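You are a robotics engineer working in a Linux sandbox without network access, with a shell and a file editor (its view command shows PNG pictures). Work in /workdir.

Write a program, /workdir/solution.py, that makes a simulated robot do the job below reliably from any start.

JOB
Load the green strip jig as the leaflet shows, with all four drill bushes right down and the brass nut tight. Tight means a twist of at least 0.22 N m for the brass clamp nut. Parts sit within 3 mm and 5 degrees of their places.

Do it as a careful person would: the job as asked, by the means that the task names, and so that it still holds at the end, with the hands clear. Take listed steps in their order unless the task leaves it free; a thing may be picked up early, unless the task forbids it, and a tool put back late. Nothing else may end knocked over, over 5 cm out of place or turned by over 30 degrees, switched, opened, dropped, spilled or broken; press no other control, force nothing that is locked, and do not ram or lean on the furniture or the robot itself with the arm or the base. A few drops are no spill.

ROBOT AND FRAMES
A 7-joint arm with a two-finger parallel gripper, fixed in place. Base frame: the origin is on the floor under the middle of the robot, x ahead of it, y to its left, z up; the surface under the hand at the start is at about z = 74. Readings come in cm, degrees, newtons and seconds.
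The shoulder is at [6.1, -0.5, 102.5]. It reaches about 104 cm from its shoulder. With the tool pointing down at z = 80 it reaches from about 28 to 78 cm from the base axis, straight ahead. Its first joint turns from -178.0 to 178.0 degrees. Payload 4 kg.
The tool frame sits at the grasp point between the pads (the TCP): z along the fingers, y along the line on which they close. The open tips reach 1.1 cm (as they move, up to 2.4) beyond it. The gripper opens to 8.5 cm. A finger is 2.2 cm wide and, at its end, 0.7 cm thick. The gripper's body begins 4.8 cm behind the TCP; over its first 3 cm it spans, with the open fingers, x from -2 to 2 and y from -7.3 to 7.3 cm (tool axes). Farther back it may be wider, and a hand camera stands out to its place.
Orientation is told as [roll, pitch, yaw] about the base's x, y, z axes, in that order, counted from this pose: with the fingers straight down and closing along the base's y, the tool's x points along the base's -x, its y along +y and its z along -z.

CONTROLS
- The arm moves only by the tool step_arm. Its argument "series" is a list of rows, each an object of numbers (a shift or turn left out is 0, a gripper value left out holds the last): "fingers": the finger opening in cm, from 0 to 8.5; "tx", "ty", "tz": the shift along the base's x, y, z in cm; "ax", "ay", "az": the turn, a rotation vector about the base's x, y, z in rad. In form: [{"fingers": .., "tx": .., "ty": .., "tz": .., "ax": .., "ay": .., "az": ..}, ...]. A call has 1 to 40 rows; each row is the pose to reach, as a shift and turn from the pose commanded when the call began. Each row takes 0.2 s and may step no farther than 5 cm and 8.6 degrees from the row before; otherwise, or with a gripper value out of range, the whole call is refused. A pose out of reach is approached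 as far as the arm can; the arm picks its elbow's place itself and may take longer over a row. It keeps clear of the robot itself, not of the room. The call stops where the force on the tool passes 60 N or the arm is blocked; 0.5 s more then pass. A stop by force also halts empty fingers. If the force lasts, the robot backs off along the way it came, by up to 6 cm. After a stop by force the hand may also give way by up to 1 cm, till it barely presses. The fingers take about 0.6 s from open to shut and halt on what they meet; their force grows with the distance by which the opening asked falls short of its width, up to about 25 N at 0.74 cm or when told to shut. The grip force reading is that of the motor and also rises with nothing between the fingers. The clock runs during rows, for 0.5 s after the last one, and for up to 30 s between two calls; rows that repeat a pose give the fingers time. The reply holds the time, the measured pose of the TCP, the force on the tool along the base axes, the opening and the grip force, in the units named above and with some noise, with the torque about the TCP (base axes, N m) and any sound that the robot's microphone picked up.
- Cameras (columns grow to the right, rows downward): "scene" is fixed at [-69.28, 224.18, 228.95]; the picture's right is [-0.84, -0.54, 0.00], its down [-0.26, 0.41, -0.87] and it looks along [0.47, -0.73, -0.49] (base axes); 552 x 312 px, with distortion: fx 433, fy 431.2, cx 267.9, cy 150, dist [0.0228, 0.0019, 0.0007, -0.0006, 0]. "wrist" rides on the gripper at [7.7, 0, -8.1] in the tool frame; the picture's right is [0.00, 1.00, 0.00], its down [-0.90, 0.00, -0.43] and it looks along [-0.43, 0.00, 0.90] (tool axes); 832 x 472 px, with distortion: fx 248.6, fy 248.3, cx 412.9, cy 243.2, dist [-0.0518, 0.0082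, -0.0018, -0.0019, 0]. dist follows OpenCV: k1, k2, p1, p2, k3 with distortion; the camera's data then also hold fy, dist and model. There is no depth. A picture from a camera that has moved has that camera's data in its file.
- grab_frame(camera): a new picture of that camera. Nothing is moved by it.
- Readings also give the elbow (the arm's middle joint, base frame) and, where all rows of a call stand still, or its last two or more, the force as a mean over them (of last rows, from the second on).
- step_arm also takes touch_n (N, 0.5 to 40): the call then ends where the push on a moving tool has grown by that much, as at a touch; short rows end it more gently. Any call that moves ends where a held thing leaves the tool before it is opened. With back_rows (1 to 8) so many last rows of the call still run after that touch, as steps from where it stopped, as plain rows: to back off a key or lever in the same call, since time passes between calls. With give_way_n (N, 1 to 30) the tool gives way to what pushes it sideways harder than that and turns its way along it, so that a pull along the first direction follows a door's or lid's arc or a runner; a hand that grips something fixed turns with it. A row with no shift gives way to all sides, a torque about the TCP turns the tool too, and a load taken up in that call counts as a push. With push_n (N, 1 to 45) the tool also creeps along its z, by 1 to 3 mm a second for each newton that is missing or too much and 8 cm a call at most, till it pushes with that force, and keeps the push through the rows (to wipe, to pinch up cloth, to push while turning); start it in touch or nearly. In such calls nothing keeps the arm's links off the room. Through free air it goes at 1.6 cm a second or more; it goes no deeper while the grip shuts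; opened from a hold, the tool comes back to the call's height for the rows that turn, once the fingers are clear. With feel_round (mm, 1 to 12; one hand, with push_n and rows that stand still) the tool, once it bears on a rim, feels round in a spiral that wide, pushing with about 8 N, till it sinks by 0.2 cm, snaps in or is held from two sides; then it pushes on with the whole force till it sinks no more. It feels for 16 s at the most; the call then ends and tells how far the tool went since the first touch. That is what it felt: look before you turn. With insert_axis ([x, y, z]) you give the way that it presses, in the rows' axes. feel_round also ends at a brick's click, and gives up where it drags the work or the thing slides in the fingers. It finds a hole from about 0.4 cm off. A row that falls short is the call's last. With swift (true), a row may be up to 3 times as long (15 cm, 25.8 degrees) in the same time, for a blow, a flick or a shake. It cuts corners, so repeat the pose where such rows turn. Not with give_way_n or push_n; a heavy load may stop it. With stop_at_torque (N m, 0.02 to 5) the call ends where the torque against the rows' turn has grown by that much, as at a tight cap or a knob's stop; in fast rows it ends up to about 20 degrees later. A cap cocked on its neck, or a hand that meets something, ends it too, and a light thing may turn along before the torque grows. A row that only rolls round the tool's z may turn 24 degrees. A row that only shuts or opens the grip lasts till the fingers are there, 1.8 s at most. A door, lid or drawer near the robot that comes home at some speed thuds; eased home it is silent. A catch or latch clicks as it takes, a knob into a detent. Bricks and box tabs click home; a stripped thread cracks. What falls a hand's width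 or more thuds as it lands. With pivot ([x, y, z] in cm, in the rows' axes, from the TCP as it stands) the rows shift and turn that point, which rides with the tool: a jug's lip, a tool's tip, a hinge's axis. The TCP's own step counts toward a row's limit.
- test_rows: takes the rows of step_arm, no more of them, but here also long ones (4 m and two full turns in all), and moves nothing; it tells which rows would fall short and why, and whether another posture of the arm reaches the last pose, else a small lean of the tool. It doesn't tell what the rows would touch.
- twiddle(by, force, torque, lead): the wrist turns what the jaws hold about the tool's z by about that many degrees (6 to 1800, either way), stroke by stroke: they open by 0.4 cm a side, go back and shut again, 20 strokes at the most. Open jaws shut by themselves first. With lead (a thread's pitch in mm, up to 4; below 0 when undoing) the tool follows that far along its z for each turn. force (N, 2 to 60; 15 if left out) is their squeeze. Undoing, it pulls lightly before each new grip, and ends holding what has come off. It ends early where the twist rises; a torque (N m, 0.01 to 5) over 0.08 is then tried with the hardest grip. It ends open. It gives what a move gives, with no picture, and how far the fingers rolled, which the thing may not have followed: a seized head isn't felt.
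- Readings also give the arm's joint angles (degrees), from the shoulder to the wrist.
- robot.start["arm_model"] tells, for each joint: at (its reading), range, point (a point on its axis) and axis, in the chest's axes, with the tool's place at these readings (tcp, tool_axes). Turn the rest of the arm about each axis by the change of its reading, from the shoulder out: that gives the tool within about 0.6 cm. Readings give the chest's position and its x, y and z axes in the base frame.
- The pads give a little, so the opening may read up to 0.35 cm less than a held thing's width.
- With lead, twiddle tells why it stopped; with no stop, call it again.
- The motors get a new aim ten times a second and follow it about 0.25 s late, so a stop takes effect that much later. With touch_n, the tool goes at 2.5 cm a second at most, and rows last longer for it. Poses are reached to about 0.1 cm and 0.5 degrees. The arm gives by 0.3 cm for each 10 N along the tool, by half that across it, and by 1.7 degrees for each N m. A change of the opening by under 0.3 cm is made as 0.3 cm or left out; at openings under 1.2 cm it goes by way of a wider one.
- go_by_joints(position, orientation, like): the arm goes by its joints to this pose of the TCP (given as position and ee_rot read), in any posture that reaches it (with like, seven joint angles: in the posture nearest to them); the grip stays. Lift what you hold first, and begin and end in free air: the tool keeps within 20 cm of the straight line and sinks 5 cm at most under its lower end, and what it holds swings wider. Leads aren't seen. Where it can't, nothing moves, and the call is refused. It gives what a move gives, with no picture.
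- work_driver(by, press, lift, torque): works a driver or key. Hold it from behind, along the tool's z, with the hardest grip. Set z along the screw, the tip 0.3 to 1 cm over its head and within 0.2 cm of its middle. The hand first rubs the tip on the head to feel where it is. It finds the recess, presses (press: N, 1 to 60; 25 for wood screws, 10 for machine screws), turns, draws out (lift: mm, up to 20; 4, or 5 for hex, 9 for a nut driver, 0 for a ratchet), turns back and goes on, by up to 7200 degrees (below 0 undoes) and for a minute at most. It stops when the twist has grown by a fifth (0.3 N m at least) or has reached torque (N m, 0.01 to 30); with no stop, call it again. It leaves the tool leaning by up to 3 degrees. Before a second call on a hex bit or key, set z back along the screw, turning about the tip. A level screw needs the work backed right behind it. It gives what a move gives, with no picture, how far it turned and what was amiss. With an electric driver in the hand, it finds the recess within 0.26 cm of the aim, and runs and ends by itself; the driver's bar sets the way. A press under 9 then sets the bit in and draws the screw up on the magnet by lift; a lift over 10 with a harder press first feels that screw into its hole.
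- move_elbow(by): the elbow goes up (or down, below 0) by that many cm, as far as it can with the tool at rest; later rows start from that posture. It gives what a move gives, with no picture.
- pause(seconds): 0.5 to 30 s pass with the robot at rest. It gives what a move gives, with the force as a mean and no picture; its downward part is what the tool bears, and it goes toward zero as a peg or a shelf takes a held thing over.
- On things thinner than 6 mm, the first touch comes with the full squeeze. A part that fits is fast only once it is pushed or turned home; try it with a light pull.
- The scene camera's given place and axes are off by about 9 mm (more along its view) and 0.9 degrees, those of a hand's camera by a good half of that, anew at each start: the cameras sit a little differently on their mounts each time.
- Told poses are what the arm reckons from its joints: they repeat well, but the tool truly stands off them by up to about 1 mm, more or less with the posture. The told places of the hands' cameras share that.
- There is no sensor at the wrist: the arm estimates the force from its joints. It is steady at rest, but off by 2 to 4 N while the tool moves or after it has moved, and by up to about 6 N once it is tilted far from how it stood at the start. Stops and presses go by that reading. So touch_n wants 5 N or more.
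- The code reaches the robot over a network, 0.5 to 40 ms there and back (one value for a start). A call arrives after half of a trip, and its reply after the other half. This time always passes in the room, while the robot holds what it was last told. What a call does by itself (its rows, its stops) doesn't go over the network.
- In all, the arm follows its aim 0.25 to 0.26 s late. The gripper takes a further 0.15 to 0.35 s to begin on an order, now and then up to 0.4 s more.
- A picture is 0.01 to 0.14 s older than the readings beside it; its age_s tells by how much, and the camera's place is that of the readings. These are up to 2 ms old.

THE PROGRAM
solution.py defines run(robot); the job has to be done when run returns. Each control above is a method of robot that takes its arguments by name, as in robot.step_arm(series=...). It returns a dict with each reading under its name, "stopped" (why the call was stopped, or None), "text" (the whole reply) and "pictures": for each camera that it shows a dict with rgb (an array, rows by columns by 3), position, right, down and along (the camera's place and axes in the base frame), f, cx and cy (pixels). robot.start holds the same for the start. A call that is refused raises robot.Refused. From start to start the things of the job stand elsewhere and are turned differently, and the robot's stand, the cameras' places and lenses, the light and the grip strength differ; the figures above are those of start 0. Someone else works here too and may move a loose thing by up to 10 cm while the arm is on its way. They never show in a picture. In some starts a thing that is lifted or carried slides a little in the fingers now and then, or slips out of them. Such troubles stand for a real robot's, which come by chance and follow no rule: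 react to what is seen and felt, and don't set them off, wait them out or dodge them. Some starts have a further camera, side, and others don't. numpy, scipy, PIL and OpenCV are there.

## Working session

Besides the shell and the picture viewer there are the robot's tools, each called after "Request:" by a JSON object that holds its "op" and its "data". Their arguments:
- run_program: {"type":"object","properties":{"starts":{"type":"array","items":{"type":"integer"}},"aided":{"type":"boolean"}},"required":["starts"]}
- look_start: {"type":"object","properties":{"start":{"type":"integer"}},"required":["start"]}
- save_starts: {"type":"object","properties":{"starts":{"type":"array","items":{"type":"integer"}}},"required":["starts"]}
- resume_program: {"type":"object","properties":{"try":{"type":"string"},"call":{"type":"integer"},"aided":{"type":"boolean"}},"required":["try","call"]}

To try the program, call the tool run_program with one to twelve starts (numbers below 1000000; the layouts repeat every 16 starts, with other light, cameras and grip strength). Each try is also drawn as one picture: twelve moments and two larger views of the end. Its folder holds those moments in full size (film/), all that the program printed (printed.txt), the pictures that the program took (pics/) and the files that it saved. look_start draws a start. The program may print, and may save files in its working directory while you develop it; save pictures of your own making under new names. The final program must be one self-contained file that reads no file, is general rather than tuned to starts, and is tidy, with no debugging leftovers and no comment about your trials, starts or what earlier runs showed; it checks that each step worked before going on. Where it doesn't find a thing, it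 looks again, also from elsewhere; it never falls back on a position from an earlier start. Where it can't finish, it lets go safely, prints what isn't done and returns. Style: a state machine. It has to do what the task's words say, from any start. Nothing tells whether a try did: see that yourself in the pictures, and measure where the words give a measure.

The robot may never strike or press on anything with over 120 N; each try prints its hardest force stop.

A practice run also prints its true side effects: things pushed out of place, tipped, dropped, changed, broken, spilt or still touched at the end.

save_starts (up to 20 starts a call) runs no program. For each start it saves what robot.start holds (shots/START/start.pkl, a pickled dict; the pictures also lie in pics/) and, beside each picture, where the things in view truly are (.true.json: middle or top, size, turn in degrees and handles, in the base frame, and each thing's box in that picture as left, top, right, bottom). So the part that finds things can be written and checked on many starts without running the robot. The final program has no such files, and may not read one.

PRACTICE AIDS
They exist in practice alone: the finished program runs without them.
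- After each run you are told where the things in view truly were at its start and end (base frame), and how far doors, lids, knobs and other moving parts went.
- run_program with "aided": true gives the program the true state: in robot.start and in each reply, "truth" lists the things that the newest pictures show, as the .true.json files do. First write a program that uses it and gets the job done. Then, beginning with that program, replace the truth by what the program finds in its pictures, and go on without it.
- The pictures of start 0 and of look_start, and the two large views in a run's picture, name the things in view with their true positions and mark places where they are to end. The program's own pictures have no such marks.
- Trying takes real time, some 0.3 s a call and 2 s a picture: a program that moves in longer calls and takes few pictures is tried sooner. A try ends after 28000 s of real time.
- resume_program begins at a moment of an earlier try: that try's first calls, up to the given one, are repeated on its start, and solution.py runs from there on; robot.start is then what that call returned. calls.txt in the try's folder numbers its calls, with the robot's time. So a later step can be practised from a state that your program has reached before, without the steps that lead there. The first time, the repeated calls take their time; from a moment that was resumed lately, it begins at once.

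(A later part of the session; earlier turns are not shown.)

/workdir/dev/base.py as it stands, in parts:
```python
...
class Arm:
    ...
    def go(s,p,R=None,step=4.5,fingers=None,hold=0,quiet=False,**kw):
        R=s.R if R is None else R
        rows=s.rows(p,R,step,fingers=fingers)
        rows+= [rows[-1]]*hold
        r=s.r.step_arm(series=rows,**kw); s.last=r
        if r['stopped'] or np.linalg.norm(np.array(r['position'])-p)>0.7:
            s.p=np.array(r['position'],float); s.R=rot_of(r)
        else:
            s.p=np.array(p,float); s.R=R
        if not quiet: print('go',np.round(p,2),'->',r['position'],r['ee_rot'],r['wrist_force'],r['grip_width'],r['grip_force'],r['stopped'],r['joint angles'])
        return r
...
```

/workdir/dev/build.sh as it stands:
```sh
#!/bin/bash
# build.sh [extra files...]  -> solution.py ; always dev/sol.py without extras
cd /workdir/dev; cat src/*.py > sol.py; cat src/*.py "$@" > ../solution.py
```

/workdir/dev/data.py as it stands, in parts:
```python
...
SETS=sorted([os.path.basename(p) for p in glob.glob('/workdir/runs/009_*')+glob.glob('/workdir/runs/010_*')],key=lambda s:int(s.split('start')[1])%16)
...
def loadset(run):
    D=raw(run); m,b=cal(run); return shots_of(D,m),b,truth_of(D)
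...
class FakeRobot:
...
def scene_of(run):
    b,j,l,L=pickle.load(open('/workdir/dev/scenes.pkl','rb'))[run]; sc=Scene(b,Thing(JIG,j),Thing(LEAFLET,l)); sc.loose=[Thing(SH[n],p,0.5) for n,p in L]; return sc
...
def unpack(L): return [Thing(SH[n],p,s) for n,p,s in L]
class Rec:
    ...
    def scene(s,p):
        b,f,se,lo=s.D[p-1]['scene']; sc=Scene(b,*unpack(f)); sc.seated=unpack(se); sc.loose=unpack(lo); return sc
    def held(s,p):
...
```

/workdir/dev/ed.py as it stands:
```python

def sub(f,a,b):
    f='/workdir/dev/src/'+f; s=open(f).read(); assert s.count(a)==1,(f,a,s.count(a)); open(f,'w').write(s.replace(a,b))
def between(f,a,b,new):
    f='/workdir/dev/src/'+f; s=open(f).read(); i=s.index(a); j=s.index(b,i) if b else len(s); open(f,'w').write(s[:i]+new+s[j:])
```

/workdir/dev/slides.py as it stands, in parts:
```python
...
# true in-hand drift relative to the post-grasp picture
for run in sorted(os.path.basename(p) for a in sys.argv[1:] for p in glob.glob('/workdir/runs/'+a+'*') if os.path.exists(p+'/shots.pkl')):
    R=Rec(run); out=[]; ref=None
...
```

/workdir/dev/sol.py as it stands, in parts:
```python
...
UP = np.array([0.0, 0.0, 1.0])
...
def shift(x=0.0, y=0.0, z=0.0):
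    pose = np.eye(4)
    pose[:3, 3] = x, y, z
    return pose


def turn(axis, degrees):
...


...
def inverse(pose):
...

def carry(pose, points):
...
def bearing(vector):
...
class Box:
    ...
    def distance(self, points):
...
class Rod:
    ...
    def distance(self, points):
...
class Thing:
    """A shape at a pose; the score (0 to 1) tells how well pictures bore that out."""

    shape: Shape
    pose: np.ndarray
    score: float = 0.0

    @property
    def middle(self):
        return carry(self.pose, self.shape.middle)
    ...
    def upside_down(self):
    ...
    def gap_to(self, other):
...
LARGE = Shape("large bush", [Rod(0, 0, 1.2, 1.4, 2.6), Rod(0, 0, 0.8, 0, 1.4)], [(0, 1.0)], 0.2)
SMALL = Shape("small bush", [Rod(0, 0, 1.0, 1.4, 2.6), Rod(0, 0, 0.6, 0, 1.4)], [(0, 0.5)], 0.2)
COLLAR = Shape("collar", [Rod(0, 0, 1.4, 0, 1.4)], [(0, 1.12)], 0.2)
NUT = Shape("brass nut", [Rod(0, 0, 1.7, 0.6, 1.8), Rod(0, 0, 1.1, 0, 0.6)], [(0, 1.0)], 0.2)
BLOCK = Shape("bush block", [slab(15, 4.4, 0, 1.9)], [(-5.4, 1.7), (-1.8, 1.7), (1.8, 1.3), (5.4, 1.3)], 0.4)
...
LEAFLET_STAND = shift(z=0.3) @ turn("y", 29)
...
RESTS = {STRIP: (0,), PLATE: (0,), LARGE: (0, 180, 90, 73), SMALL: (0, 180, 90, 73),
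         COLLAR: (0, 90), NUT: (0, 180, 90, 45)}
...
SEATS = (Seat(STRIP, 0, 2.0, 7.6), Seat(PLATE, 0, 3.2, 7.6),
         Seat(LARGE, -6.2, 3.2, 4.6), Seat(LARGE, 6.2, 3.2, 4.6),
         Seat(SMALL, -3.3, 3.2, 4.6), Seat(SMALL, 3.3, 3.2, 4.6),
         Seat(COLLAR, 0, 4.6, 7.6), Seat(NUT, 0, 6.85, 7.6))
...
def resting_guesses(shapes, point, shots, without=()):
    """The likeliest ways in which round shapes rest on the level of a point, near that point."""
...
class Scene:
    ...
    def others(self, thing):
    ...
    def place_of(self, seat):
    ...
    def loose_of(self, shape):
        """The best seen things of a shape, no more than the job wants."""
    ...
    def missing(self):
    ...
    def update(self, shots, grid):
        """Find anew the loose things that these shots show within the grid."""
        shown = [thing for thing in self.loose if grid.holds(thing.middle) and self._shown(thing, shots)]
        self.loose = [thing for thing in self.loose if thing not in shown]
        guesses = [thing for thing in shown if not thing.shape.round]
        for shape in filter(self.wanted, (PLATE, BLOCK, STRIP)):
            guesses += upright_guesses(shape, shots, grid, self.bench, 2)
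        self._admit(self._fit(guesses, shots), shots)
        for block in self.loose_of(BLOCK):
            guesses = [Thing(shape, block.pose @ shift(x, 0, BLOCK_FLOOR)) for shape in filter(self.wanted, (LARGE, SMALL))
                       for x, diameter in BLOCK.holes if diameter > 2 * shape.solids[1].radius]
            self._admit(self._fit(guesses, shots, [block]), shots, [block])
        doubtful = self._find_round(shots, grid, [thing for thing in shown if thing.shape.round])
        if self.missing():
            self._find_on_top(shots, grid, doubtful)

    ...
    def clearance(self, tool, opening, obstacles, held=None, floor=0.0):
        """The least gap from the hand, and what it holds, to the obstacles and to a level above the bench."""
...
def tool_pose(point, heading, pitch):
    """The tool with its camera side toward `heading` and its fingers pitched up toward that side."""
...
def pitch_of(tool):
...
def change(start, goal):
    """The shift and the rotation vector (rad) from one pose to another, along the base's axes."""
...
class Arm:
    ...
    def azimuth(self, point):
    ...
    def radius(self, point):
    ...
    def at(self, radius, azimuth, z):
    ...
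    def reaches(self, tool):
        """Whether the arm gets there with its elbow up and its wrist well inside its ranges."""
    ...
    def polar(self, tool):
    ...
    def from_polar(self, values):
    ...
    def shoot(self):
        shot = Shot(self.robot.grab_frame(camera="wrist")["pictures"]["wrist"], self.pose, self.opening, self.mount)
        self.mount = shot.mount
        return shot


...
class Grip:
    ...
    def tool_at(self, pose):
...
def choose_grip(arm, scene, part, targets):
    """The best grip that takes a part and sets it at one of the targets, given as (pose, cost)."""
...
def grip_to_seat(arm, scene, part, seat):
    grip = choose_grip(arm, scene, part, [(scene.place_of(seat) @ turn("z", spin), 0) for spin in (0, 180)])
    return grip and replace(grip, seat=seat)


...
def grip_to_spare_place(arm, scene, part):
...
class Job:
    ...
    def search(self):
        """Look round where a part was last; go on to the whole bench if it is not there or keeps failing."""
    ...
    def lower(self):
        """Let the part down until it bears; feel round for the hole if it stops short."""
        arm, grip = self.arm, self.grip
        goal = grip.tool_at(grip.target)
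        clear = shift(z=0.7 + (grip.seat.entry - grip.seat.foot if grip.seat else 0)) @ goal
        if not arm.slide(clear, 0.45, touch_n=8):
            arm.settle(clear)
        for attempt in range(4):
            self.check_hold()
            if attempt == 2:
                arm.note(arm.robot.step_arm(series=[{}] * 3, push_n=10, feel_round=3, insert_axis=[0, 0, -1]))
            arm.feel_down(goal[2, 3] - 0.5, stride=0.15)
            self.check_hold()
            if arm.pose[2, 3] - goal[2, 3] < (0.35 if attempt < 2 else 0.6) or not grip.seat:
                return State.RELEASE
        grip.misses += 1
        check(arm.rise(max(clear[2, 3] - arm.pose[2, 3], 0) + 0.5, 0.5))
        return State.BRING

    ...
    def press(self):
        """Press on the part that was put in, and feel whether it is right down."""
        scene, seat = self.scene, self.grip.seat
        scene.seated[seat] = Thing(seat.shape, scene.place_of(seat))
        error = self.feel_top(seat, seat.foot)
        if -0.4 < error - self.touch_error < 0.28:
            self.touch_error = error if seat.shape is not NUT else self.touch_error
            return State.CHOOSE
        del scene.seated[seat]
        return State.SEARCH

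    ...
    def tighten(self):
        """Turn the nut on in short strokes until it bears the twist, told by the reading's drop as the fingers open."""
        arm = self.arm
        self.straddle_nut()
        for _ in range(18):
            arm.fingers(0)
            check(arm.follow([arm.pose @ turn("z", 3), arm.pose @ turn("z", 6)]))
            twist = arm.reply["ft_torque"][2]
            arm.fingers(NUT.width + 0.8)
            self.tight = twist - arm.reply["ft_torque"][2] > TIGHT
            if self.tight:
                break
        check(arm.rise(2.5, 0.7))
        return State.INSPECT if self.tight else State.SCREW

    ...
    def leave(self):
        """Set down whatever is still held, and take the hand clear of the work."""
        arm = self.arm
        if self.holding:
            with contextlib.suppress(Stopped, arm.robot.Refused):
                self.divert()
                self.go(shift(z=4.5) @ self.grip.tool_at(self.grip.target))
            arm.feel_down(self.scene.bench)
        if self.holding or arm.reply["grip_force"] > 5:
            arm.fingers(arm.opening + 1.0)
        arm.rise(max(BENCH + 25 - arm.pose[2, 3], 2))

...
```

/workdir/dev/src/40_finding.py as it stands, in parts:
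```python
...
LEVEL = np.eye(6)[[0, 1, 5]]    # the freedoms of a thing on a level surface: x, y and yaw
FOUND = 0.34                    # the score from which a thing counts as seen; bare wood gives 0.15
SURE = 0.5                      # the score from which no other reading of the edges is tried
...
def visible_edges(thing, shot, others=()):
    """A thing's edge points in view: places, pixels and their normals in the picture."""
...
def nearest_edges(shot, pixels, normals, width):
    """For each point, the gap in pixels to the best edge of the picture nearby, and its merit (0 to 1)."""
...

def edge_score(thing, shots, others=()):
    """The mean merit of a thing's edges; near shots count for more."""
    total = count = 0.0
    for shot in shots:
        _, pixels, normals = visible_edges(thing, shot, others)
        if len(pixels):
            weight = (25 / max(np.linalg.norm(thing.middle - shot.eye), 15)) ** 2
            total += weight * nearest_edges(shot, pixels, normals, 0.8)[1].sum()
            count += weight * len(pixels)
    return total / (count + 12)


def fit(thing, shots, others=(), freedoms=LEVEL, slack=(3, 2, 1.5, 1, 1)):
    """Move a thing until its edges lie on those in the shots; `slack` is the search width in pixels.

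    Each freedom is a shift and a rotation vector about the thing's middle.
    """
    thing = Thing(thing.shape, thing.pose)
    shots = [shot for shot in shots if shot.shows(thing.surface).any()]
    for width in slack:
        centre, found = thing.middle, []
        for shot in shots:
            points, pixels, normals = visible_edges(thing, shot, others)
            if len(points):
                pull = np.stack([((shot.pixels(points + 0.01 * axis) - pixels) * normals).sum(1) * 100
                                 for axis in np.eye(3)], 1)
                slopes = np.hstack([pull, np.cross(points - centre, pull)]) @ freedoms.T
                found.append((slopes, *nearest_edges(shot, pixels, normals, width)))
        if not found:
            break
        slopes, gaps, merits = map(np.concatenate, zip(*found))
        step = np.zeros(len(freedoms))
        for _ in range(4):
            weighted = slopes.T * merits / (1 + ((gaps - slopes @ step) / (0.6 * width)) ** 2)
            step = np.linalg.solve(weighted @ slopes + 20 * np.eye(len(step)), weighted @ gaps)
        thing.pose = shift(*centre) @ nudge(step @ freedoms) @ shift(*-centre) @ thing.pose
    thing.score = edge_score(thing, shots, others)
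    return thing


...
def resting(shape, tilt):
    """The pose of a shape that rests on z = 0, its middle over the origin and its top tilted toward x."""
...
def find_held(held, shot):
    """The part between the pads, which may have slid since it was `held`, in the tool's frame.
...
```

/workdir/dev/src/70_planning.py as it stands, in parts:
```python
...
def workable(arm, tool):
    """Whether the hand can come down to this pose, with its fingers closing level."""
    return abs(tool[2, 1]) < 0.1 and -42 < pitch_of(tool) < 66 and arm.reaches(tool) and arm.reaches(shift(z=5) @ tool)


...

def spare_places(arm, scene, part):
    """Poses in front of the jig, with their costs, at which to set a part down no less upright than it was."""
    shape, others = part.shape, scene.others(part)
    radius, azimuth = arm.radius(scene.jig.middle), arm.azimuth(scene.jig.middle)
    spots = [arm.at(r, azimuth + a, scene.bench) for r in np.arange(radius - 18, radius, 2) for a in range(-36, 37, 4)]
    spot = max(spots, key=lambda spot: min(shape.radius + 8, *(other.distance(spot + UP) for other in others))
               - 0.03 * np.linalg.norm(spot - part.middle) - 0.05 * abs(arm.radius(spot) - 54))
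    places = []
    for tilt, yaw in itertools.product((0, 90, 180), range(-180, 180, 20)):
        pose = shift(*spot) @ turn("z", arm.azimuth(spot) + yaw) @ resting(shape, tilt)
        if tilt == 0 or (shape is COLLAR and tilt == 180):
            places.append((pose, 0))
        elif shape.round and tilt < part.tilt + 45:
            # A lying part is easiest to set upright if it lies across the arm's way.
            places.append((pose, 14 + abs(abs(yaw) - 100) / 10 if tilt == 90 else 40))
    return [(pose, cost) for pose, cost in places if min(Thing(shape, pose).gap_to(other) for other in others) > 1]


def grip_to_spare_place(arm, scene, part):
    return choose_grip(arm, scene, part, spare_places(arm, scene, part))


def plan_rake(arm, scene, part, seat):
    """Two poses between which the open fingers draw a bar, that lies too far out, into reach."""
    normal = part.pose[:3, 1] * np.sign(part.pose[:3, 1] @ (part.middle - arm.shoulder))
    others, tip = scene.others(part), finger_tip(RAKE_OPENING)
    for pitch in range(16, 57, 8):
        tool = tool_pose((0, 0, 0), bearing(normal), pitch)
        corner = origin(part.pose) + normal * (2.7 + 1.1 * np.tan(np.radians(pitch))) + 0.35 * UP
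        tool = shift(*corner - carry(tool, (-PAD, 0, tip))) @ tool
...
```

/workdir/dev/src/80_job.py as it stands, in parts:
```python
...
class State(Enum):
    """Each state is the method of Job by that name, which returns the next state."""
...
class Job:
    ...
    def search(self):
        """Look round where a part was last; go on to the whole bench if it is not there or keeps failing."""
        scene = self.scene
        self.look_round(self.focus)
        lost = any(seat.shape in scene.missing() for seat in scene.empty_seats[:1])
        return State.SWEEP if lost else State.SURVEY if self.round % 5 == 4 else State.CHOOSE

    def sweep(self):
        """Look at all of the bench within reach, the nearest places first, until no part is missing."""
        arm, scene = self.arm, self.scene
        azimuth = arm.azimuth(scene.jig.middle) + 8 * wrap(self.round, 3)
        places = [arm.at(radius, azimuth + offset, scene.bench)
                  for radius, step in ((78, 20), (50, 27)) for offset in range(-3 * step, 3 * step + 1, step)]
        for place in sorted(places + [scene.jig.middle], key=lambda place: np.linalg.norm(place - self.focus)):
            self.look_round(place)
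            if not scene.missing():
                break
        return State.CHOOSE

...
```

```bash
cd /workdir/dev; python3 - <<'E'
from ed import *
f='40_finding.py'
between(f,'def edge_score','def fit(','''def edge_pull(shot, points, pixels, normals):
    """By how many pixels each edge moves across itself for a cm along x, y and z."""
    return np.stack([((shot.pixels(points + 0.01 * axis) - pixels) * normals).sum(1) * 100 for axis in np.eye(3)], 1)


def edge_score(thing, shots, others=()):
    """The mean merit of a thing's edges, near shots counting for more; low if only those of one direction are there."""
    seen, expected = np.zeros((2, 2)), 6 * np.eye(2)
    for shot in shots:
        points, pixels, normals = visible_edges(thing, shot, others)
        if len(points):
            weight = (25 / max(np.linalg.norm(thing.middle - shot.eye), 15)) ** 2
            across = edge_pull(shot, points, pixels, normals)[:, :2]
            across /= np.linalg.norm(across, axis=1, keepdims=True) + 1e-9
            seen += weight * (across.T * nearest_edges(shot, pixels, normals, 0.8)[1]) @ across
            expected += weight * across.T @ across
    return min(seen.trace() / expected.trace(), 1.5 * np.linalg.eigvals(np.linalg.solve(expected, seen)).real.min())


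''')
sub(f,'''                pull = np.stack([((shot.pixels(points + 0.01 * axis) - pixels) * normals).sum(1) * 100
                                 for axis in np.eye(3)], 1)
''','''                pull = edge_pull(shot, points, pixels, normals)
''')
E
cat > t17.py <<'E'
from data import *
import re
for run in sys.argv[1:]:
    R=Rec(run); out=[]
    for l in open(f'/workdir/runs/{run}/log.txt'):
        m=re.match(r'c\d+ p(\d+) (AIM|HELD0|HELD1) (.*)',l)
        if not m: continue
        p=int(m[1]); s=R.shot(p)
        if m[2]=='AIM':
            old=float(re.search(r' s([0-9.]+)>',l)[1]); sc=R.scene(p); t=min(sc.loose,key=lambda t:np.linalg.norm(t.middle-eval(re.search(r'\[.*?\]',m[3]).group())))
            out.append(f"\n  {t.shape.name[:7]}"*0+f"| {t.shape.name[:3]} {fit(t,[s],sc.others(t)).score:.2f}")
        elif m[2]=='HELD0':
            old=float(re.search(r' s([0-9.]+)>',l)[1]); new=fit(R.held(p),[s]).score; out.append(f"{new:.2f}"+(f"({old:.2f})" if old-new>0.02 else ''))
        else:
            old=float(m[3].split()[0]); h=unpack(R.D[p-1]['held'])[0]; new=find_held(h,s).score; out.append(f"{new:.2f}"+(f"({old:.2f})" if old-new>0.02 else ''))
    S=[R.shot(p) for p in range(1,5)]; sc=R.scene(17)
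    print(run[4:],f'jig{edge_score(sc.jig,S):.2f} leaf{edge_score(sc.leaflet,S):.2f}',*out)
E
python3 t17.py 013_start{7,8,9,10,11,12,14,15,16,22}
```

```text
Traceback (most recent call last):
  File "/workdir/dev/t17.py", line 11, in <module>
    out.append(f"\n  {t.shape.name[:7]}"*0+f"| {t.shape.name[:3]} {fit(t,[s],sc.others(t)).score:.2f}")
                                                                             ~~~~~~~~~^^^
  File "/workdir/dev/sol.py", line 776, in others
    return [other for other in self.things if other is not thing]
                               ^^^^^^^^^^^
  File "/workdir/dev/sol.py", line 769, in things
    return self.fixed + self.loose
           ^^^^^^^^^^
  File "/workdir/dev/sol.py", line 765, in fixed
    return [self.leaflet, self.jig, *self.seated.values()]
                                     ^^^^^^^^^^^^^^^^^^
AttributeError: 'list' object has no attribute 'values'
```

```bash
cd /workdir/dev; sed -i 's/sc.seated=unpack(se)/sc.seated=dict(zip(SEATS,unpack(se)))/' data.py; python3 t17.py 013_start{7,8,9,10,11,12,14,15,16,22}
```

```text
start7 jig0.42 leaf0.50 | ste 0.48 0.53 0.43 | blu 0.51 | blu 0.41 0.39(0.43) 0.49 | lar 0.72 0.44 0.39 | lar 0.52 0.45 0.46 | sma 0.46 0.36 0.30 | sma 0.41 0.34(0.36) 0.33 | col 0.62 0.58 | col 0.03 | col 0.75 0.70 0.49 | bra 0.51 0.60 0.47
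start8 jig0.53 leaf0.65 | ste 0.65 0.59(0.61) 0.60 | blu 0.63 0.53(0.57) 0.56 | lar 0.66 0.56 0.48 0.46 | lar 0.72 0.42 0.44 | sma 0.47 0.31 0.44 | sma 0.53 0.33 0.40 | sma 0.51 0.44 0.45 | sma 0.42 0.43 0.34 | col 0.75 0.69 0.52 | bra 0.56 0.54 0.44
start9 jig0.47 leaf0.56 | ste 0.65 0.52 0.52 | blu 0.46 0.47 0.46 | lar 0.58 0.53 0.34 | lar 0.53 0.52 0.33 | sma 0.42 0.37(0.39) 0.43 | sma 0.48 0.38 0.35 | col 0.67 0.57 0.45 | bra 0.52 0.45(0.49) 0.39
start10 jig0.49 leaf0.67 | ste 0.60 0.55 0.51 | blu 0.49 0.46(0.48) 0.51 | lar 0.54 0.50 0.40 | lar 0.47 0.37 0.30 | sma 0.42 0.40(0.42) 0.39 | sma 0.40 0.38 0.29 | col 0.70 0.57 0.44 | bra 0.53 0.45(0.49) 0.41
start11 jig0.48 leaf0.62 | ste 0.62 0.58 0.52 | blu 0.62 0.52(0.54) 0.60 | lar 0.68 0.49 0.51 | lar 0.66 0.57 0.47 | sma 0.48 0.46(0.48) 0.35 | sma 0.57 0.47 0.50 | sma 0.52 0.36 0.34 | col 0.72 0.57 0.53 | bra 0.56 0.58 0.48
start12 jig0.53 leaf0.64 | ste 0.04 | ste 0.67 0.56 0.57 | blu 0.60 0.53 0.54 | lar 0.63 0.52 0.43 | lar 0.72 0.42 0.44 | sma 0.37 0.37 0.39 | sma 0.50 0.37 0.37 | col 0.73 0.55(0.59) 0.51 | bra 0.61 0.57(0.60) 0.44
start14 jig0.56 leaf0.61 | ste 0.66 0.64 0.59 | blu 0.70 0.65 0.62 | lar 0.66 0.54 | lar 0.67 0.49 0.45 | lar 0.70 0.43 0.48 | sma 0.52 0.46 0.35 | sma 0.51 0.40 0.44 | col 0.75 0.52 0.62 | bra 0.52 0.56 0.50
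start15 jig0.50 leaf0.65 | ste 0.66 0.59 0.60 | blu 0.56 0.51 0.51 | lar 0.75 0.47 0.37 | lar 0.63 0.56 0.37 | sma 0.45 0.38 0.36 | sma 0.46 | sma 0.42 0.44(0.47) 0.39 | col 0.74 0.63 0.55 | bra 0.60 0.56 0.47
start16 jig0.41 leaf0.63 | ste 0.54 0.58 0.46 | blu 0.49 0.52 0.46 | lar 0.54 0.54 0.38 | lar 0.66 0.44 0.35 | sma 0.35 0.36 0.26 | sma 0.33 0.32(0.39) 0.41 | col 0.70 0.42 0.47 | bra 0.48 0.62 0.44
start22 jig0.47 leaf0.68 | ste 0.61 0.49 0.53 | blu 0.51 0.44 0.47 | lar 0.63 0.44 0.29 | lar 0.47 0.48(0.50) 0.27 | sma 0.46 0.39 0.35 | sma 0.39 0.33 0.28 | col 0.63 0.37 0.33 | bra 0.57 0.51 0.37
```

```bash
cd /workdir/dev; cat > t18.py <<'E'
from data import *
rng=np.random.default_rng(0)
for run in sys.argv[1:]:
    S,b,T=loadset(run); S=S[3:13]; sc=scene_of(run); one=[];multi=[];best=[];wrong=[]
    c=np.mean([s.eye for s in S],0)
    while len(one)<60:
        P=np.array([*(c[:2]+rng.uniform(-25,25,2)),b])
        if min(t.distance(P+UP) for t in sc.things)<4 or np.hypot(*P[:2])<42: continue
        t=Thing([SMALL,LARGE,COLLAR,NUT][len(one)%4],shift(*P)); near=min(S,key=lambda s:np.linalg.norm(s.eye-P))
        one.append(fit(t,[near]).score); multi.append(fit(t,S).score)
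        if len(one)%10==0: best.append(max(fit(g,S).score for g in resting_guesses([SMALL,LARGE,COLLAR,NUT],P,S)))
    for t in sc.loose:
        if t.shape.round and t.pose[2,3]<b+0.3 or t.tilt>5:
            P=np.array([*t.middle[:2],b]); F=[fit(g,S) for g in resting_guesses([SMALL,LARGE,COLLAR,NUT],P,S)+[t.upside_down()]*(t.shape is not COLLAR)]
            ok=[f.score for f in F if f.shape is t.shape and abs(f.tilt-t.tilt)<20]; w=max((f for f in F if not(f.shape is t.shape and abs(f.tilt-t.tilt)<20)),key=lambda f:f.score)
            wrong.append(f"{t.shape.name[:3]}{t.tilt:.0f}:{max(ok,default=0):.2f}>{w.shape.name[:3]}{w.tilt:.0f}:{w.score:.2f}")
    print(run[4:],f'one {max(one):.2f} multi {max(multi):.2f} best {max(best):.2f}',*wrong)
E
python3 t18.py 009_start5 009_start8 009_start11 010_start16 > a.log & python3 t18.py 010_start19 010_start22 010_start28 010_start31; wait; cat a.log
```

```text
start19 one 0.12 multi 0.11 best 0.14 col0:0.74>bra180:0.29 bra0:0.62>bra45:0.32 sma0:0.54>lar0:0.24 sma0:0.50>lar0:0.26
start22 one 0.20 multi 0.13 best 0.13 col0:0.53>bra180:0.27 bra0:0.51>bra45:0.26 lar0:0.47>sma0:0.29 sma0:0.45>lar0:0.24 lar0:0.44>sma0:0.30
start28 one 0.13 multi 0.12 best 0.17 col0:0.64>bra180:0.27 lar0:0.62>sma0:0.31 bra0:0.62>bra45:0.30 sma0:0.59>lar0:0.26 sma0:0.57>lar0:0.24
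start31 one 0.21 multi 0.13 best 0.17 bra0:0.57>bra45:0.28 col0:0.55>bra180:0.29 sma0:0.52>lar0:0.28 lar0:0.47>sma0:0.33 sma0:0.44>lar0:0.22
start5 one 0.12 multi 0.11 best 0.11 col0:0.67>bra180:0.30 lar0:0.55>sma0:0.33 bra0:0.54>bra45:0.26 sma0:0.50>lar0:0.25 sma90:0.44>col90:0.23
start8 one 0.18 multi 0.13 best 0.19 col0:0.71>bra180:0.33 bra0:0.61>bra45:0.31 lar0:0.57>sma0:0.33 sma0:0.48>lar0:0.26 sma73:0.44>lar73:0.25
start11 one 0.16 multi 0.11 best 0.12 col0:0.67>bra180:0.31 lar0:0.63>sma0:0.32 lar0:0.61>sma0:0.31 bra0:0.59>bra45:0.43 sma0:0.48>lar0:0.25 sma73:0.55>lar73:0.35
start16 one 0.08 multi 0.09 best 0.11 bra0:0.51>bra45:0.31 col0:0.50>lar0:0.28 lar0:0.45>sma0:0.30 sma0:0.42>lar0:0.23 sma0:0.42>lar0:0.22
```

```bash
cd /workdir/dev; python3 - <<'E'
from ed import *
f='40_finding.py'
between(f,'FOUND = 0.34','BARE =','''FOUND = 0.31                    # the score from which a thing counts as seen; bare wood gives about 0.1
SURE = 0.5                      # the score from which no other reading of its edges is tried
STILL_THERE = 0.23              # the score that will do for a thing that is expected
''')
f='80_job.py'
sub(f,'''        return State.SWEEP if lost else State.SURVEY if self.round % 5 == 4 else State.CHOOSE''','''        if lost or self.round % 6 == 5:
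            return State.SWEEP
        return State.SURVEY if self.round % 6 == 4 else State.CHOOSE''')
sub(f,'''            if not scene.missing():
                break''','''            if self.round == 0 and not scene.missing():
                break''')
E
cat > t19.py <<'E'
"planner on synthetic poses"
from data import *
rng=np.random.default_rng(int(sys.argv[1])); arm=Arm(FakeRobot()); bad=0
for k in range(int(sys.argv[2])):
    run=SETS[rng.integers(16)]; sc=scene_of(run); i=rng.integers(2,8); t0=time.time()
    for seat in SEATS[:i]:
        sc.loose.remove(sc.loose_of(seat.shape)[0]); sc.seated[seat]=Thing(seat.shape,sc.place_of(seat))
    seat=SEATS[i]; p=sc.loose_of(seat.shape)[0]; tilt=rng.choice(RESTS[seat.shape]); mode=rng.choice(['free','free','wall','top'])
    for _ in range(20000):
        P=arm.at(rng.uniform(35,90),arm.azimuth(sc.jig.middle)+rng.uniform(-50,50),sc.bench)
        if mode=='top':
            h=rng.choice([sc.jig,sc.seated[SEATS[1]],sc.loose_of(BLOCK)[0]]); B=h.shape.solids[0]; P=carry(h.pose,(*rng.uniform(B.low[:2],B.high[:2]),B.high[2]+0.02))
        p.pose=shift(*P)@turn('z',rng.uniform(0,360))@resting(p.shape,tilt)
        gap=min(p.gap_to(o) for o in sc.others(p))
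        if gap>0 and carry(inverse(sc.leaflet.pose@inverse(LEAFLET_STAND)),P)[0]<-1 and (mode!='wall' or gap<0.3): break
    out=[]; d=f"{run[4:]} {mode} {p.shape.name[:5]} t{tilt} r{arm.radius(P):.0f} z{P[2]-sc.bench:.1f} jig{carry(inverse(sc.jig.pose),P)[:2].round(1)} leaf{sc.leaflet.distance(P):.0f} gap{gap:.1f}"; p0=p.pose
    for _ in range(5):
        g=grip_to_seat(arm,sc,p,seat)
        if g: out.append(f'SEAT p{pitch_of(g.tool):.0f}>{pitch_of(g.tool_at(g.target)):.0f} c{g.cost:.0f}'); break
        g=grip_to_spare_place(arm,sc,p)
        if not g: out.append('NO PLAN'); break
        p.pose=g.target; out.append(f"t{p.tilt:.0f} p{pitch_of(g.tool):.0f}>{pitch_of(g.tool_at(g.target)):.0f} c{g.cost:.0f}")
    if 'SEAT' not in out[-1] or len(out)>2 or len(sys.argv)>3: print(d,f'{time.time()-t0:.0f}s',' | '.join(out),flush=True)
E
timeout 560 python3 t19.py 1 45 > a.log & timeout 560 python3 t19.py 2 45 > b.log; wait; cat a.log b.log
```

```text
start28 top large t180 r67 z1.9 jig[-14.1 -11.5] leaf7 gap0.0 7s t90 p64>-26 c24 | t0 p48>-42 c6 | SEAT p0>0 c0
start28 top colla t90 r56 z4.6 jig[-10.4   0.6] leaf20 gap0.0 28s t90 p0>0 c16 | t90 p0>0 c14 | t90 p0>0 c14 | t90 p0>0 c14 | t90 p0>0 c14
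start4 top small t73 r52 z2.0 jig[7.5 4. ] leaf25 gap0.0 6s NO PLAN
start16 top small t180 r70 z1.9 jig[-29.7  -6.8] leaf13 gap0.0 5s t90 p64>-26 c24 | t0 p-24>66 c6 | SEAT p0>0 c0
start17 wall small t180 r71 z0.0 jig[ -6.7 -11.1] leaf1 gap0.0 26s t180 p24>24 c47 | t90 p64>-26 c24 | t0 p-24>66 c5 | SEAT p0>0 c0
start28 free colla t90 r49 z0.0 jig[-40.4   8.4] leaf29 gap4.0 23s t90 p0>0 c14 | t90 p0>0 c14 | t90 p0>0 c14 | t90 p0>0 c14 | t90 p0>0 c14
start11 wall small t90 r36 z0.0 jig[-29.3  25. ] leaf45 gap0.1 3s t90 p-8>-8 c27 | t0 p-24>66 c5 | SEAT p0>0 c0
start16 wall large t180 r55 z0.0 jig[-5.   5.6] leaf19 gap0.0 22s t180 p0>-0 c45 | t90 p48>-42 c23 | t0 p-24>66 c5 | SEAT p0>0 c0
start7 top small t180 r66 z1.9 jig[-37.   -4.9] leaf29 gap0.0 4s t90 p64>-26 c24 | t0 p-24>66 c5 | SEAT p0>0 c0
start5 top small t180 r64 z4.6 jig[2.9 0.9] leaf22 gap0.0 13s t180 p0>-0 c40 | t90 p64>-26 c24 | t0 p-24>66 c5 | SEAT p0>0 c0
start17 free brass t180 r37 z0.0 jig[14.3 31.7] leaf46 gap25.8 2s t180 p0>-0 c40 | t90 p48>-42 c20 | SEAT p-24>66 c5
start17 free small t90 r76 z0.0 jig[21.4 -9.5] leaf6 gap4.2 2s t90 p16>16 c16 | t0 p-24>66 c5 | SEAT p0>0 c0
start13 free colla t90 r45 z0.0 jig[-46.4  11.6] leaf30 gap8.2 51s t90 p0>0 c14 | t90 p0>0 c14 | t90 p0>0 c14 | t90 p0>0 c14 | t90 p0>0 c14
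start4 top small t180 r54 z4.6 jig[-2.4  1. ] leaf22 gap0.0 6s t90 p64>-26 c24 | t0 p48>-42 c6 | SEAT p0>0 c0
start7 free large t90 r72 z0.0 jig[18.3  7.1] leaf15 gap4.8 2s t90 p8>8 c15 | t0 p-24>66 c5 | SEAT p0>0 c0
start28 wall colla t90 r62 z0.0 jig[-27.8  -7. ] leaf10 gap0.3 21s t90 p0>-0 c22 | t90 p0>0 c14 | t90 p0>0 c14 | t90 p0>0 c14 | t90 p0>0 c14
start26 free small t180 r72 z0.0 jig[35.2 -1.1] leaf26 gap22.0 4s t90 p64>-26 c24 | t0 p-24>66 c5 | SEAT p0>0 c0
start17 free small t90 r63 z0.0 jig[24.7  7.3] leaf23 gap11.5 2s t90 p0>0 c14 | t0 p-24>66 c5 | SEAT p0>0 c0
start16 free large t180 r48 z0.0 jig[ 2.  13.3] leaf28 gap7.7 5s t90 p48>-42 c23 | t0 p-24>66 c5 | SEAT p0>0 c0
start22 free large t73 r43 z0.0 jig[21. 36.] leaf52 gap31.7 1s t90 p-8>9 c15 | t0 p-24>66 c5 | SEAT p0>0 c0
start25 wall large t73 r70 z0.0 jig[-32.4  -9. ] leaf18 gap0.3 6s t90 p8>-9 c17 | t90 p0>0 c14 | t90 p0>0 c14 | t90 p0>0 c14 | t90 p0>0 c14
start17 free large t73 r69 z0.0 jig[36.4  9.1] leaf26 gap23.3 2s t90 p8>-9 c15 | t0 p-24>66 c5 | SEAT p0>0 c0
start17 wall small t180 r74 z0.0 jig[  5.6 -12.3] leaf1 gap0.1 18s t180 p-8>-8 c46 | t90 p64>-26 c24 | t0 p-24>66 c5 | SEAT p0>0 c0
start5 wall small t180 r74 z0.0 jig[-13.1  -8.9] leaf12 gap0.2 17s t180 p8>8 c47 | t90 p64>-26 c24 | t0 p-24>66 c5 | SEAT p0>0 c0
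start5 free large t90 r89 z0.0 jig[48.8 -6. ] leaf39 gap35.1 1s t90 p32>32 c29 | t0 p-24>66 c5 | SEAT p0>0 c0
start25 free small t180 r39 z0.0 jig[-14.5  17.4] leaf37 gap12.2 4s t180 p0>-0 c40 | t90 p64>-26 c24 | t0 p-24>66 c6 | SEAT p0>0 c0
start28 free colla t90 r72 z0.0 jig[38.4 20.3] leaf49 gap29.1 11s t90 p8>8 c15 | t90 p0>0 c14 | t90 p0>0 c14 | t90 p0>0 c14 | t90 p0>0 c14
start17 wall colla t90 r74 z0.0 jig[  5.8 -12.4] leaf1 gap0.1 26s t90 p24>24 c23 | t90 p0>0 c14 | t90 p0>0 c14 | t90 p0>0 c14 | t90 p0>0 c14
start26 free large t90 r74 z0.0 jig[39.3  0.2] leaf29 gap25.5 2s t90 p16>16 c16 | t0 p-24>66 c5 | SEAT p0>0 c0
start25 top colla t90 r66 z1.9 jig[-32.7  -4.8] leaf21 gap0.0 15s t90 p0>-0 c14 | t90 p0>0 c14 | t90 p0>0 c14 | t90 p0>0 c14 | t90 p0>0 c14
start31 top large t73 r68 z1.9 jig[-21.3 -11.8] leaf9 gap0.0 2s t90 p8>-9 c15 | t0 p-24>66 c6 | SEAT p0>0 c0
start28 top large t180 r63 z1.9 jig[-25.8  -8.2] leaf9 gap0.0 5s t90 p64>-26 c24 | t0 p48>-42 c6 | SEAT p0>0 c0
start22 wall large t73 r81 z0.0 jig[ 17.6 -14.7] leaf1 gap0.2 1s NO PLAN
start18 wall small t180 r60 z0.0 jig[-33.8  -3.1] leaf23 gap0.2 11s t180 p0>-0 c45 | t90 p64>-26 c24 | t0 p-24>66 c5 | SEAT p0>0 c0
start22 wall colla t90 r64 z0.0 jig[13.4  2.9] leaf19 gap0.3 40s t90 p0>0 c19 | t90 p0>0 c14 | t90 p0>0 c14 | t90 p0>0 c14 | t90 p0>0 c14
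start26 free large t73 r75 z0.0 jig[  3.3 -19.3] leaf2 gap0.6 3s t90 p-16>1 c21 | t0 p-24>66 c6 | SEAT p0>0 c0
```

```bash
cd /workdir/dev; grep -h -A6 'GRIP.*False' ../runs/013_start{8,11}/log.txt ../runs/012_start5/log.txt | grep -E 'GRIP' | cut -c1-200; grep -h 'LOWER' ../runs/013_start8/log.txt | head -0; python3 - <<'E'
from data import *
for r in ('013_start8','013_start11','012_start5'):
    R=Rec(r); print(r,[ (round(pitch_of(d['tool'])),d['held'][0][0][:5]) for d in R.D if d['holding'] and abs(pitch_of(d['tool']))>20])
arm=Arm(FakeRobot())
for run in SETS: sc=scene_of(run); print(round(arm.radius(sc.jig.middle)),end=' ')
print()
for pitch in (-42,-34,-26,56,66):
    print(pitch)
    for r in (40,46,52,58,64):
        print(r,''.join('#' if arm.reaches(arm.from_polar((r,0,75.5,s,pitch))) and arm.reaches(arm.from_polar((r,0,80.5,s,pitch))) else '.' for s in range(0,181,10)))
E
```

```text
c144 p32 GRIP <small bush [63.29, -3.41, 74.99] y177.1 t73.0 s0.44> [56.72, -3.41, 76.73, 0.49, 0.0] 3.76 12.27 False
c168 p39 GRIP <small bush [55.28, -19.05, 75.04] y-126.0 t90.0 s0.38> [52.55, -22.33, 76.97, -103.65, -24.0] 3.76 5.10 False
c141 p31 GRIP <small bush [76.54, -3.94, 74.89] y-151.6 t73.0 s0.51> [69.97, -3.54, 76.77, -148.02, -8.0] 3.76 4.09 False
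c158 p36 GRIP <small bush [85.07, -17.43, 75.05] y-23.2 t90.0 s0.43> [81.24, -12.46, 76.99, -10.73, 24.0] 3.76 15.33 False
c182 p43 GRIP <small bush [60.94, -15.53, 75.05] y-116.5 t90.0 s0.36> [56.9, -16.9, 76.99, -99.57, -24.0] 3.76 5.14 False
013_start8 [(66, 'small')]
013_start11 [(65, 'small')]
012_start5 [(24, 'small'), (66, 'small')]
61 61 59 63 55 65 62 68 57 55 56 63 60 65 62 56 
-42
40 ##############.....
46 ###############....
52 ....###############
58 ......#############
64 ........###########
-34
40 ##############.....
46 #################..
52 ###################
58 .....############..
64 .......##########..
-26
40 ###############....
46 #################..
52 ################...
58 ################...
64 ......###########..
56
40 ...................
46 .........#####.....
52 .......######......
58 ......######.......
64 .....#####.........
66
40 ...................
46 ..........###......
52 ........####.......
58 .......####........
64 ......####.........
```

```bash
cd /workdir/dev; python3 - <<'E'
from ed import *
f='70_planning.py'
between(f,'def spare_places','def grip_to_spare_place','''def spare_places(arm, scene, part):
    """Poses near the jig, with their costs, at which to set a part down no less upright than it was.

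    A lying part is set upright by the hand tilted far to one side, so that needs room and reach.
    """
    def merit(spot, swing):
        room = min(shape.radius + 8, *(other.distance(spot + UP) for other in others))
        if part.tilt > 30:
            tilted = tool_pose(spot + 3 * UP, arm.azimuth(spot) + swing, 66)
            room += 3 * scene.clearance(tilted, shape.width, others, floor=-2) + 20 * arm.reaches(tilted)
        return room - 0.03 * np.linalg.norm(spot - part.middle) - 0.1 * abs(arm.radius(spot) - 55)

    shape, others, jig = part.shape, scene.others(part), scene.jig.pose
    front = np.sign(carry(inverse(jig), arm.shoulder)[1])
    spots = [carry(jig, (x, front * y, 0)) for x in range(-32, 33, 4) for y in range(0, 19, 3)]
    spot, swing = max(itertools.product(spots, (-95, 95)), key=lambda choice: merit(*choice))
    places = []
    for tilt, yaw in itertools.product((0, 90, 180), swing + np.arange(-180, 180, 20)):
        pose = shift(*spot) @ turn("z", arm.azimuth(spot) + yaw) @ resting(shape, tilt)
        if tilt == 0 or (shape is COLLAR and tilt == 180):
            places.append((pose, 0))
        elif shape.round and tilt < part.tilt + 45:
            places.append((pose, 16 + abs(yaw - swing) / 8 if tilt == 90 else 45))
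    places = [(pose, cost) for pose, cost in places if min(Thing(shape, pose).gap_to(other) for other in others) > 1]
    # Where a pad would reach the bench first, the part may be let go just above it.
    return places + [(shift(z=0.4) @ pose, cost + 4) for pose, cost in places]


''')
sub(f,'-42 < pitch_of(tool) < 66','-43 < pitch_of(tool) < 67')
E
timeout 560 python3 t19.py 1 45 > a.log & timeout 560 python3 t19.py 2 45 > b.log; wait; cat a.log b.log | grep -E 'NO PLAN|colla|\|.*\|.*\|.*\|'; cat a.log b.log | wc -l
```

```text
start4 top small t73 r52 z2.0 jig[7.5 4. ] leaf25 gap0.0 7s NO PLAN
start28 free colla t90 r49 z0.0 jig[-40.4   8.4] leaf29 gap4.0 19s t180 p56>-34 c13 | t180 p0>-0 c0 | t180 p0>0 c0 | t180 p0>0 c0 | t180 p0>0 c0
start13 free colla t90 r45 z0.0 jig[-46.4  11.6] leaf30 gap8.2 20s t90 p0>0 c16 | t0 p56>-34 c13 | SEAT p0>0 c0
start28 wall colla t90 r62 z0.0 jig[-27.8  -7. ] leaf10 gap0.3 17s t90 p0>0 c24 | t0 p56>-34 c13 | SEAT p0>0 c0
start17 wall colla t90 r74 z0.0 jig[  5.8 -12.4] leaf1 gap0.1 12s t90 p24>24 c25 | t0 p56>-34 c13 | SEAT p0>0 c0
start22 wall large t73 r81 z0.0 jig[ 17.6 -14.7] leaf1 gap0.2 2s NO PLAN
start22 wall colla t90 r64 z0.0 jig[13.4  2.9] leaf19 gap0.3 19s t90 p0>0 c22 | t0 p56>-34 c13 | SEAT p0>0 c0
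33
```

```bash
cd /workdir/dev; python3 - <<'E'
from ed import *
f='70_planning.py'
sub(f,'''    grip = choose_grip(arm, scene, part, [(scene.place_of(seat) @ turn("z", spin), 0) for spin in (0, 180)])
''','''    places = [Thing(seat.shape, scene.place_of(seat) @ turn("z", spin)) for spin in (0, 180)]
    if seat.shape is COLLAR:
        places += [place.upside_down() for place in places]
    grip = choose_grip(arm, scene, part, [(place.pose, 0) for place in places])
''')
E
cat > debug.py <<'E'


# ======== debug hook
import pickle, traceback, time, sys, resource
_L = open("log.txt", "w"); _S = []; _job = [None]; _n = [0]
def _f(x):
    if isinstance(x, Thing): return f"<{x.shape.name} {np.round(x.middle, 2).tolist()} y{bearing(x.pose[:3, 0]):.1f} t{x.tilt:.1f} s{x.score:.2f}>"
    if isinstance(x, np.ndarray) and x.shape == (6,): return str(np.round(x[:3], 2).tolist()) + str(np.round(np.degrees(x[3:]), 1).tolist())
    if isinstance(x, np.ndarray): return str(np.round(x, 2).tolist())
    if isinstance(x, (list, tuple)): return "[" + " ".join(_f(y) for y in x) + "]"
    if isinstance(x, float): return f"{x:.2f}"
    if isinstance(x, Enum): return x.name
    return str(x).replace("\n", "; ")
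def log(*a):
    print(f"c{_n[0]} p{len(_S)}", *map(_f, a), file=_L, flush=True)
class _Proxy:
    def __init__(s, robot): s._r = robot; s.start = robot.start; s.Refused = robot.Refused; s.truth = None; s.C = open("moves.txt", "w"); s.last = None
    def __getattr__(s, name):
        def call(**kw):
            _n[0] += 1
            r = getattr(s._r, name)(**kw)
            if name == "grab_frame":
                s.truth = r.get("truth"); s.pic = {k: v for k, v in r["pictures"]["wrist"].items() if k != "rgb"}
            else:
                print(_n[0], name, len(kw.get("series", [])), {k: v for k, v in kw.items() if k != "series"}, r["text"].replace("\n", "; "), file=s.C, flush=True)
                for line in r["text"].split("\n"):
                    if "sound" in line or "heard" in line: log("SOUND", line)
                if name == "twiddle": log("TWIDDLE", kw["by"], r["stopped"], r["fingers rolled"])
                if "feel_round" in kw: log("FEEL", (r["stopped"] or "")[:60])
                if _job[0].state_now == "tighten" and s.last and s.last["grip_force"] > 5 > r["grip_force"]: log("TWIST", s.last["ft_torque"][2] - r["ft_torque"][2], s.last["grip_force"])
                s.last = r
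            return r
        return call
def _wrap(owner, name, after):
    old = getattr(owner, name)
    def new(*a, **k):
        r = old(*a, **k); after(r, *a, **k); return r
    setattr(owner, name, new)
def _shot(shot, self):
    j = _job[0]; sc = j.scene
    pack = lambda T: [(t.shape.name, t.pose.copy(), t.score) for t in T]
    _S.append(dict(call=_n[0], pic=self.robot.pic, tool=shot.tool, opening=shot.opening, mount=shot.mount, truth=self.robot.truth,
                   scene=sc and (sc.bench, pack([sc.jig, sc.leaflet]), pack(sc.seated.values()), pack(sc.loose)),
                   held=pack([j.grip.held]) if j.grip else None, holding=j.holding))
_wrap(Arm, "shoot", _shot)
_wrap(Scene, "update", lambda r, s, *a: log("UPDATE", s.bench, s.jig, s.loose, [m.name for m in s.missing()]))
_wrap(Scene, "_find_on_top", lambda r, s, *a: log("ONTOP", [m.name for m in s.missing()]))
_wrap(Scene, "confirm", lambda r, s, shot, near: log("AIM", r, _job[0].part, edge_score(_job[0].part, [shot], s.others(_job[0].part)), _job[0].part.middle - near))
_wrap(Job, "feel_top", lambda r, s, seat, foot: log("TOP", r, foot))
_wrap(Job, "divert", lambda r, s: log("DIVERT", s.grip.misses, Thing(s.grip.held.shape, s.grip.target)))
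_fh = find_held
def find_held(held, shot):
    r = _fh(held, shot); log("HELD1", r.score, change(held.pose, r.pose)); return r
def _state(name):
    old = getattr(Job, name)
    def new(j):
        j.state_now = name; log("STATE", name.upper(), len(j.scene.seated) if j.scene else 0, j.round)
        try:
            r = old(j)
        except Exception as e:
            log("STOPPED", repr(e)[:150]); raise
        g = j.grip
        if name == "choose" and r is State.AIM: log("GRIP", j.part, j.arm.polar(g.tool), g.opening, g.cost, g.seat is not None, pitch_of(g.tool_at(g.target)))
        if name == "take": log("HELD0", j.arm.opening, j.arm.reply["grip_force"])
        if name == "lower": log("LOWER", r, change(g.tool_at(g.target), j.arm.pose), j.arm.reply["wrist_force"])
        return r
    setattr(Job, name, new)
for _s in State:
    if _s is not State.DONE: _state(_s.name.lower())
Job.state_now = None
_fit = fit
def fit(thing, shots, *a, **k):
    r = _fit(thing, shots, *a, **k)
    if _job[0].state_now == "inspect" or (_job[0].state_now == "take" and r.score > 0.2 and np.linalg.norm(r.middle - _job[0].part.middle) < 0.4 and np.linalg.norm(thing.middle - _job[0].part.middle) < 0.2): log("FIT", r, r.middle - thing.middle)
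    return r
def run(robot):
    t0 = time.time(); c0 = time.process_time()
    _job[0] = Job(_Proxy(robot))
    try:
        _job[0].run()
    except Exception:
        log(traceback.format_exc()); print(traceback.format_exc()[-600:])
    finally:
        pickle.dump(_S, open("shots.pkl", "wb"))
        v = _job[0].visits
        print(f"{time.time() - t0:.0f}s cpu{time.process_time() - c0:.0f} {resource.getrusage(0).ru_maxrss // 1024}MB {_n[0]}c {len(_S)}p", " ".join(f"{k[0].name}{k[1]}x{n}" for k, n in v.items() if k[0].name in ("RECOVER", "SEARCH", "RAKE", "SWEEP") or n > 1 and k[0].name in ("LOWER", "PRESS", "SURVEY", "ORIENT", "TIGHTEN")))
E
cat > brief.sh <<'E'
#!/bin/bash
cd /workdir/runs
for r in $(ls -d $1* | sort -V); do python3 - $r <<'P'
import sys,re
o=[]; tw=[]; lo=1
for l in open(sys.argv[1]+'/log.txt'):
    m=re.match(r'c\d+ p(\d+) (\S+) (.*)',l)
    if not m: o.append(l.strip()[:100]); continue
    p,k,t=m.groups()
    if k=='LOWER':
        z=eval(re.search(r'\[.*?\]',t).group())[2]; o.append(f'L{z}'+('' if t.startswith('REL') else '!'))
    elif k=='TOP': e,f=map(float,t.split()); o.append(f'T{e}')
    elif k=='TWIDDLE': o.append('tw'+('!' if 'twist' in t else ''))
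    elif k=='TWIST': tw.append(t.split()[0]); g=t.split()[1]
    elif k=='STOPPED': o.append(f"[p{p} {re.sub(r'Stopped..(stopped in row .*?: )?','',t)[:28]}]")
    elif k in('FEEL','DIVERT','ONTOP','SOUND'): o.append(k)
    elif k=='STATE' and t.split()[0] in('SWEEP','RAKE'): o.append(t.split()[0])
    elif k=='FIT': lo=min(lo,float(re.search(r' s([0-9.]+)>',t)[1]))
s=re.sub(r'L-?0\.0\d? T-?0\.0\d? ','. ',' '.join(o))
print(sys.argv[1],s,f'twist{len(tw)}:{tw[-1]}/{g}' if tw else '',f'minfit{lo}')
P
done
E
./build.sh debug.py; python3 -c "import ast;ast.parse(open('/workdir/solution.py').read())"; python3 -m pyflakes sol.py 2>&1 | head
```

```text
python3.13: No module named pyflakes
```

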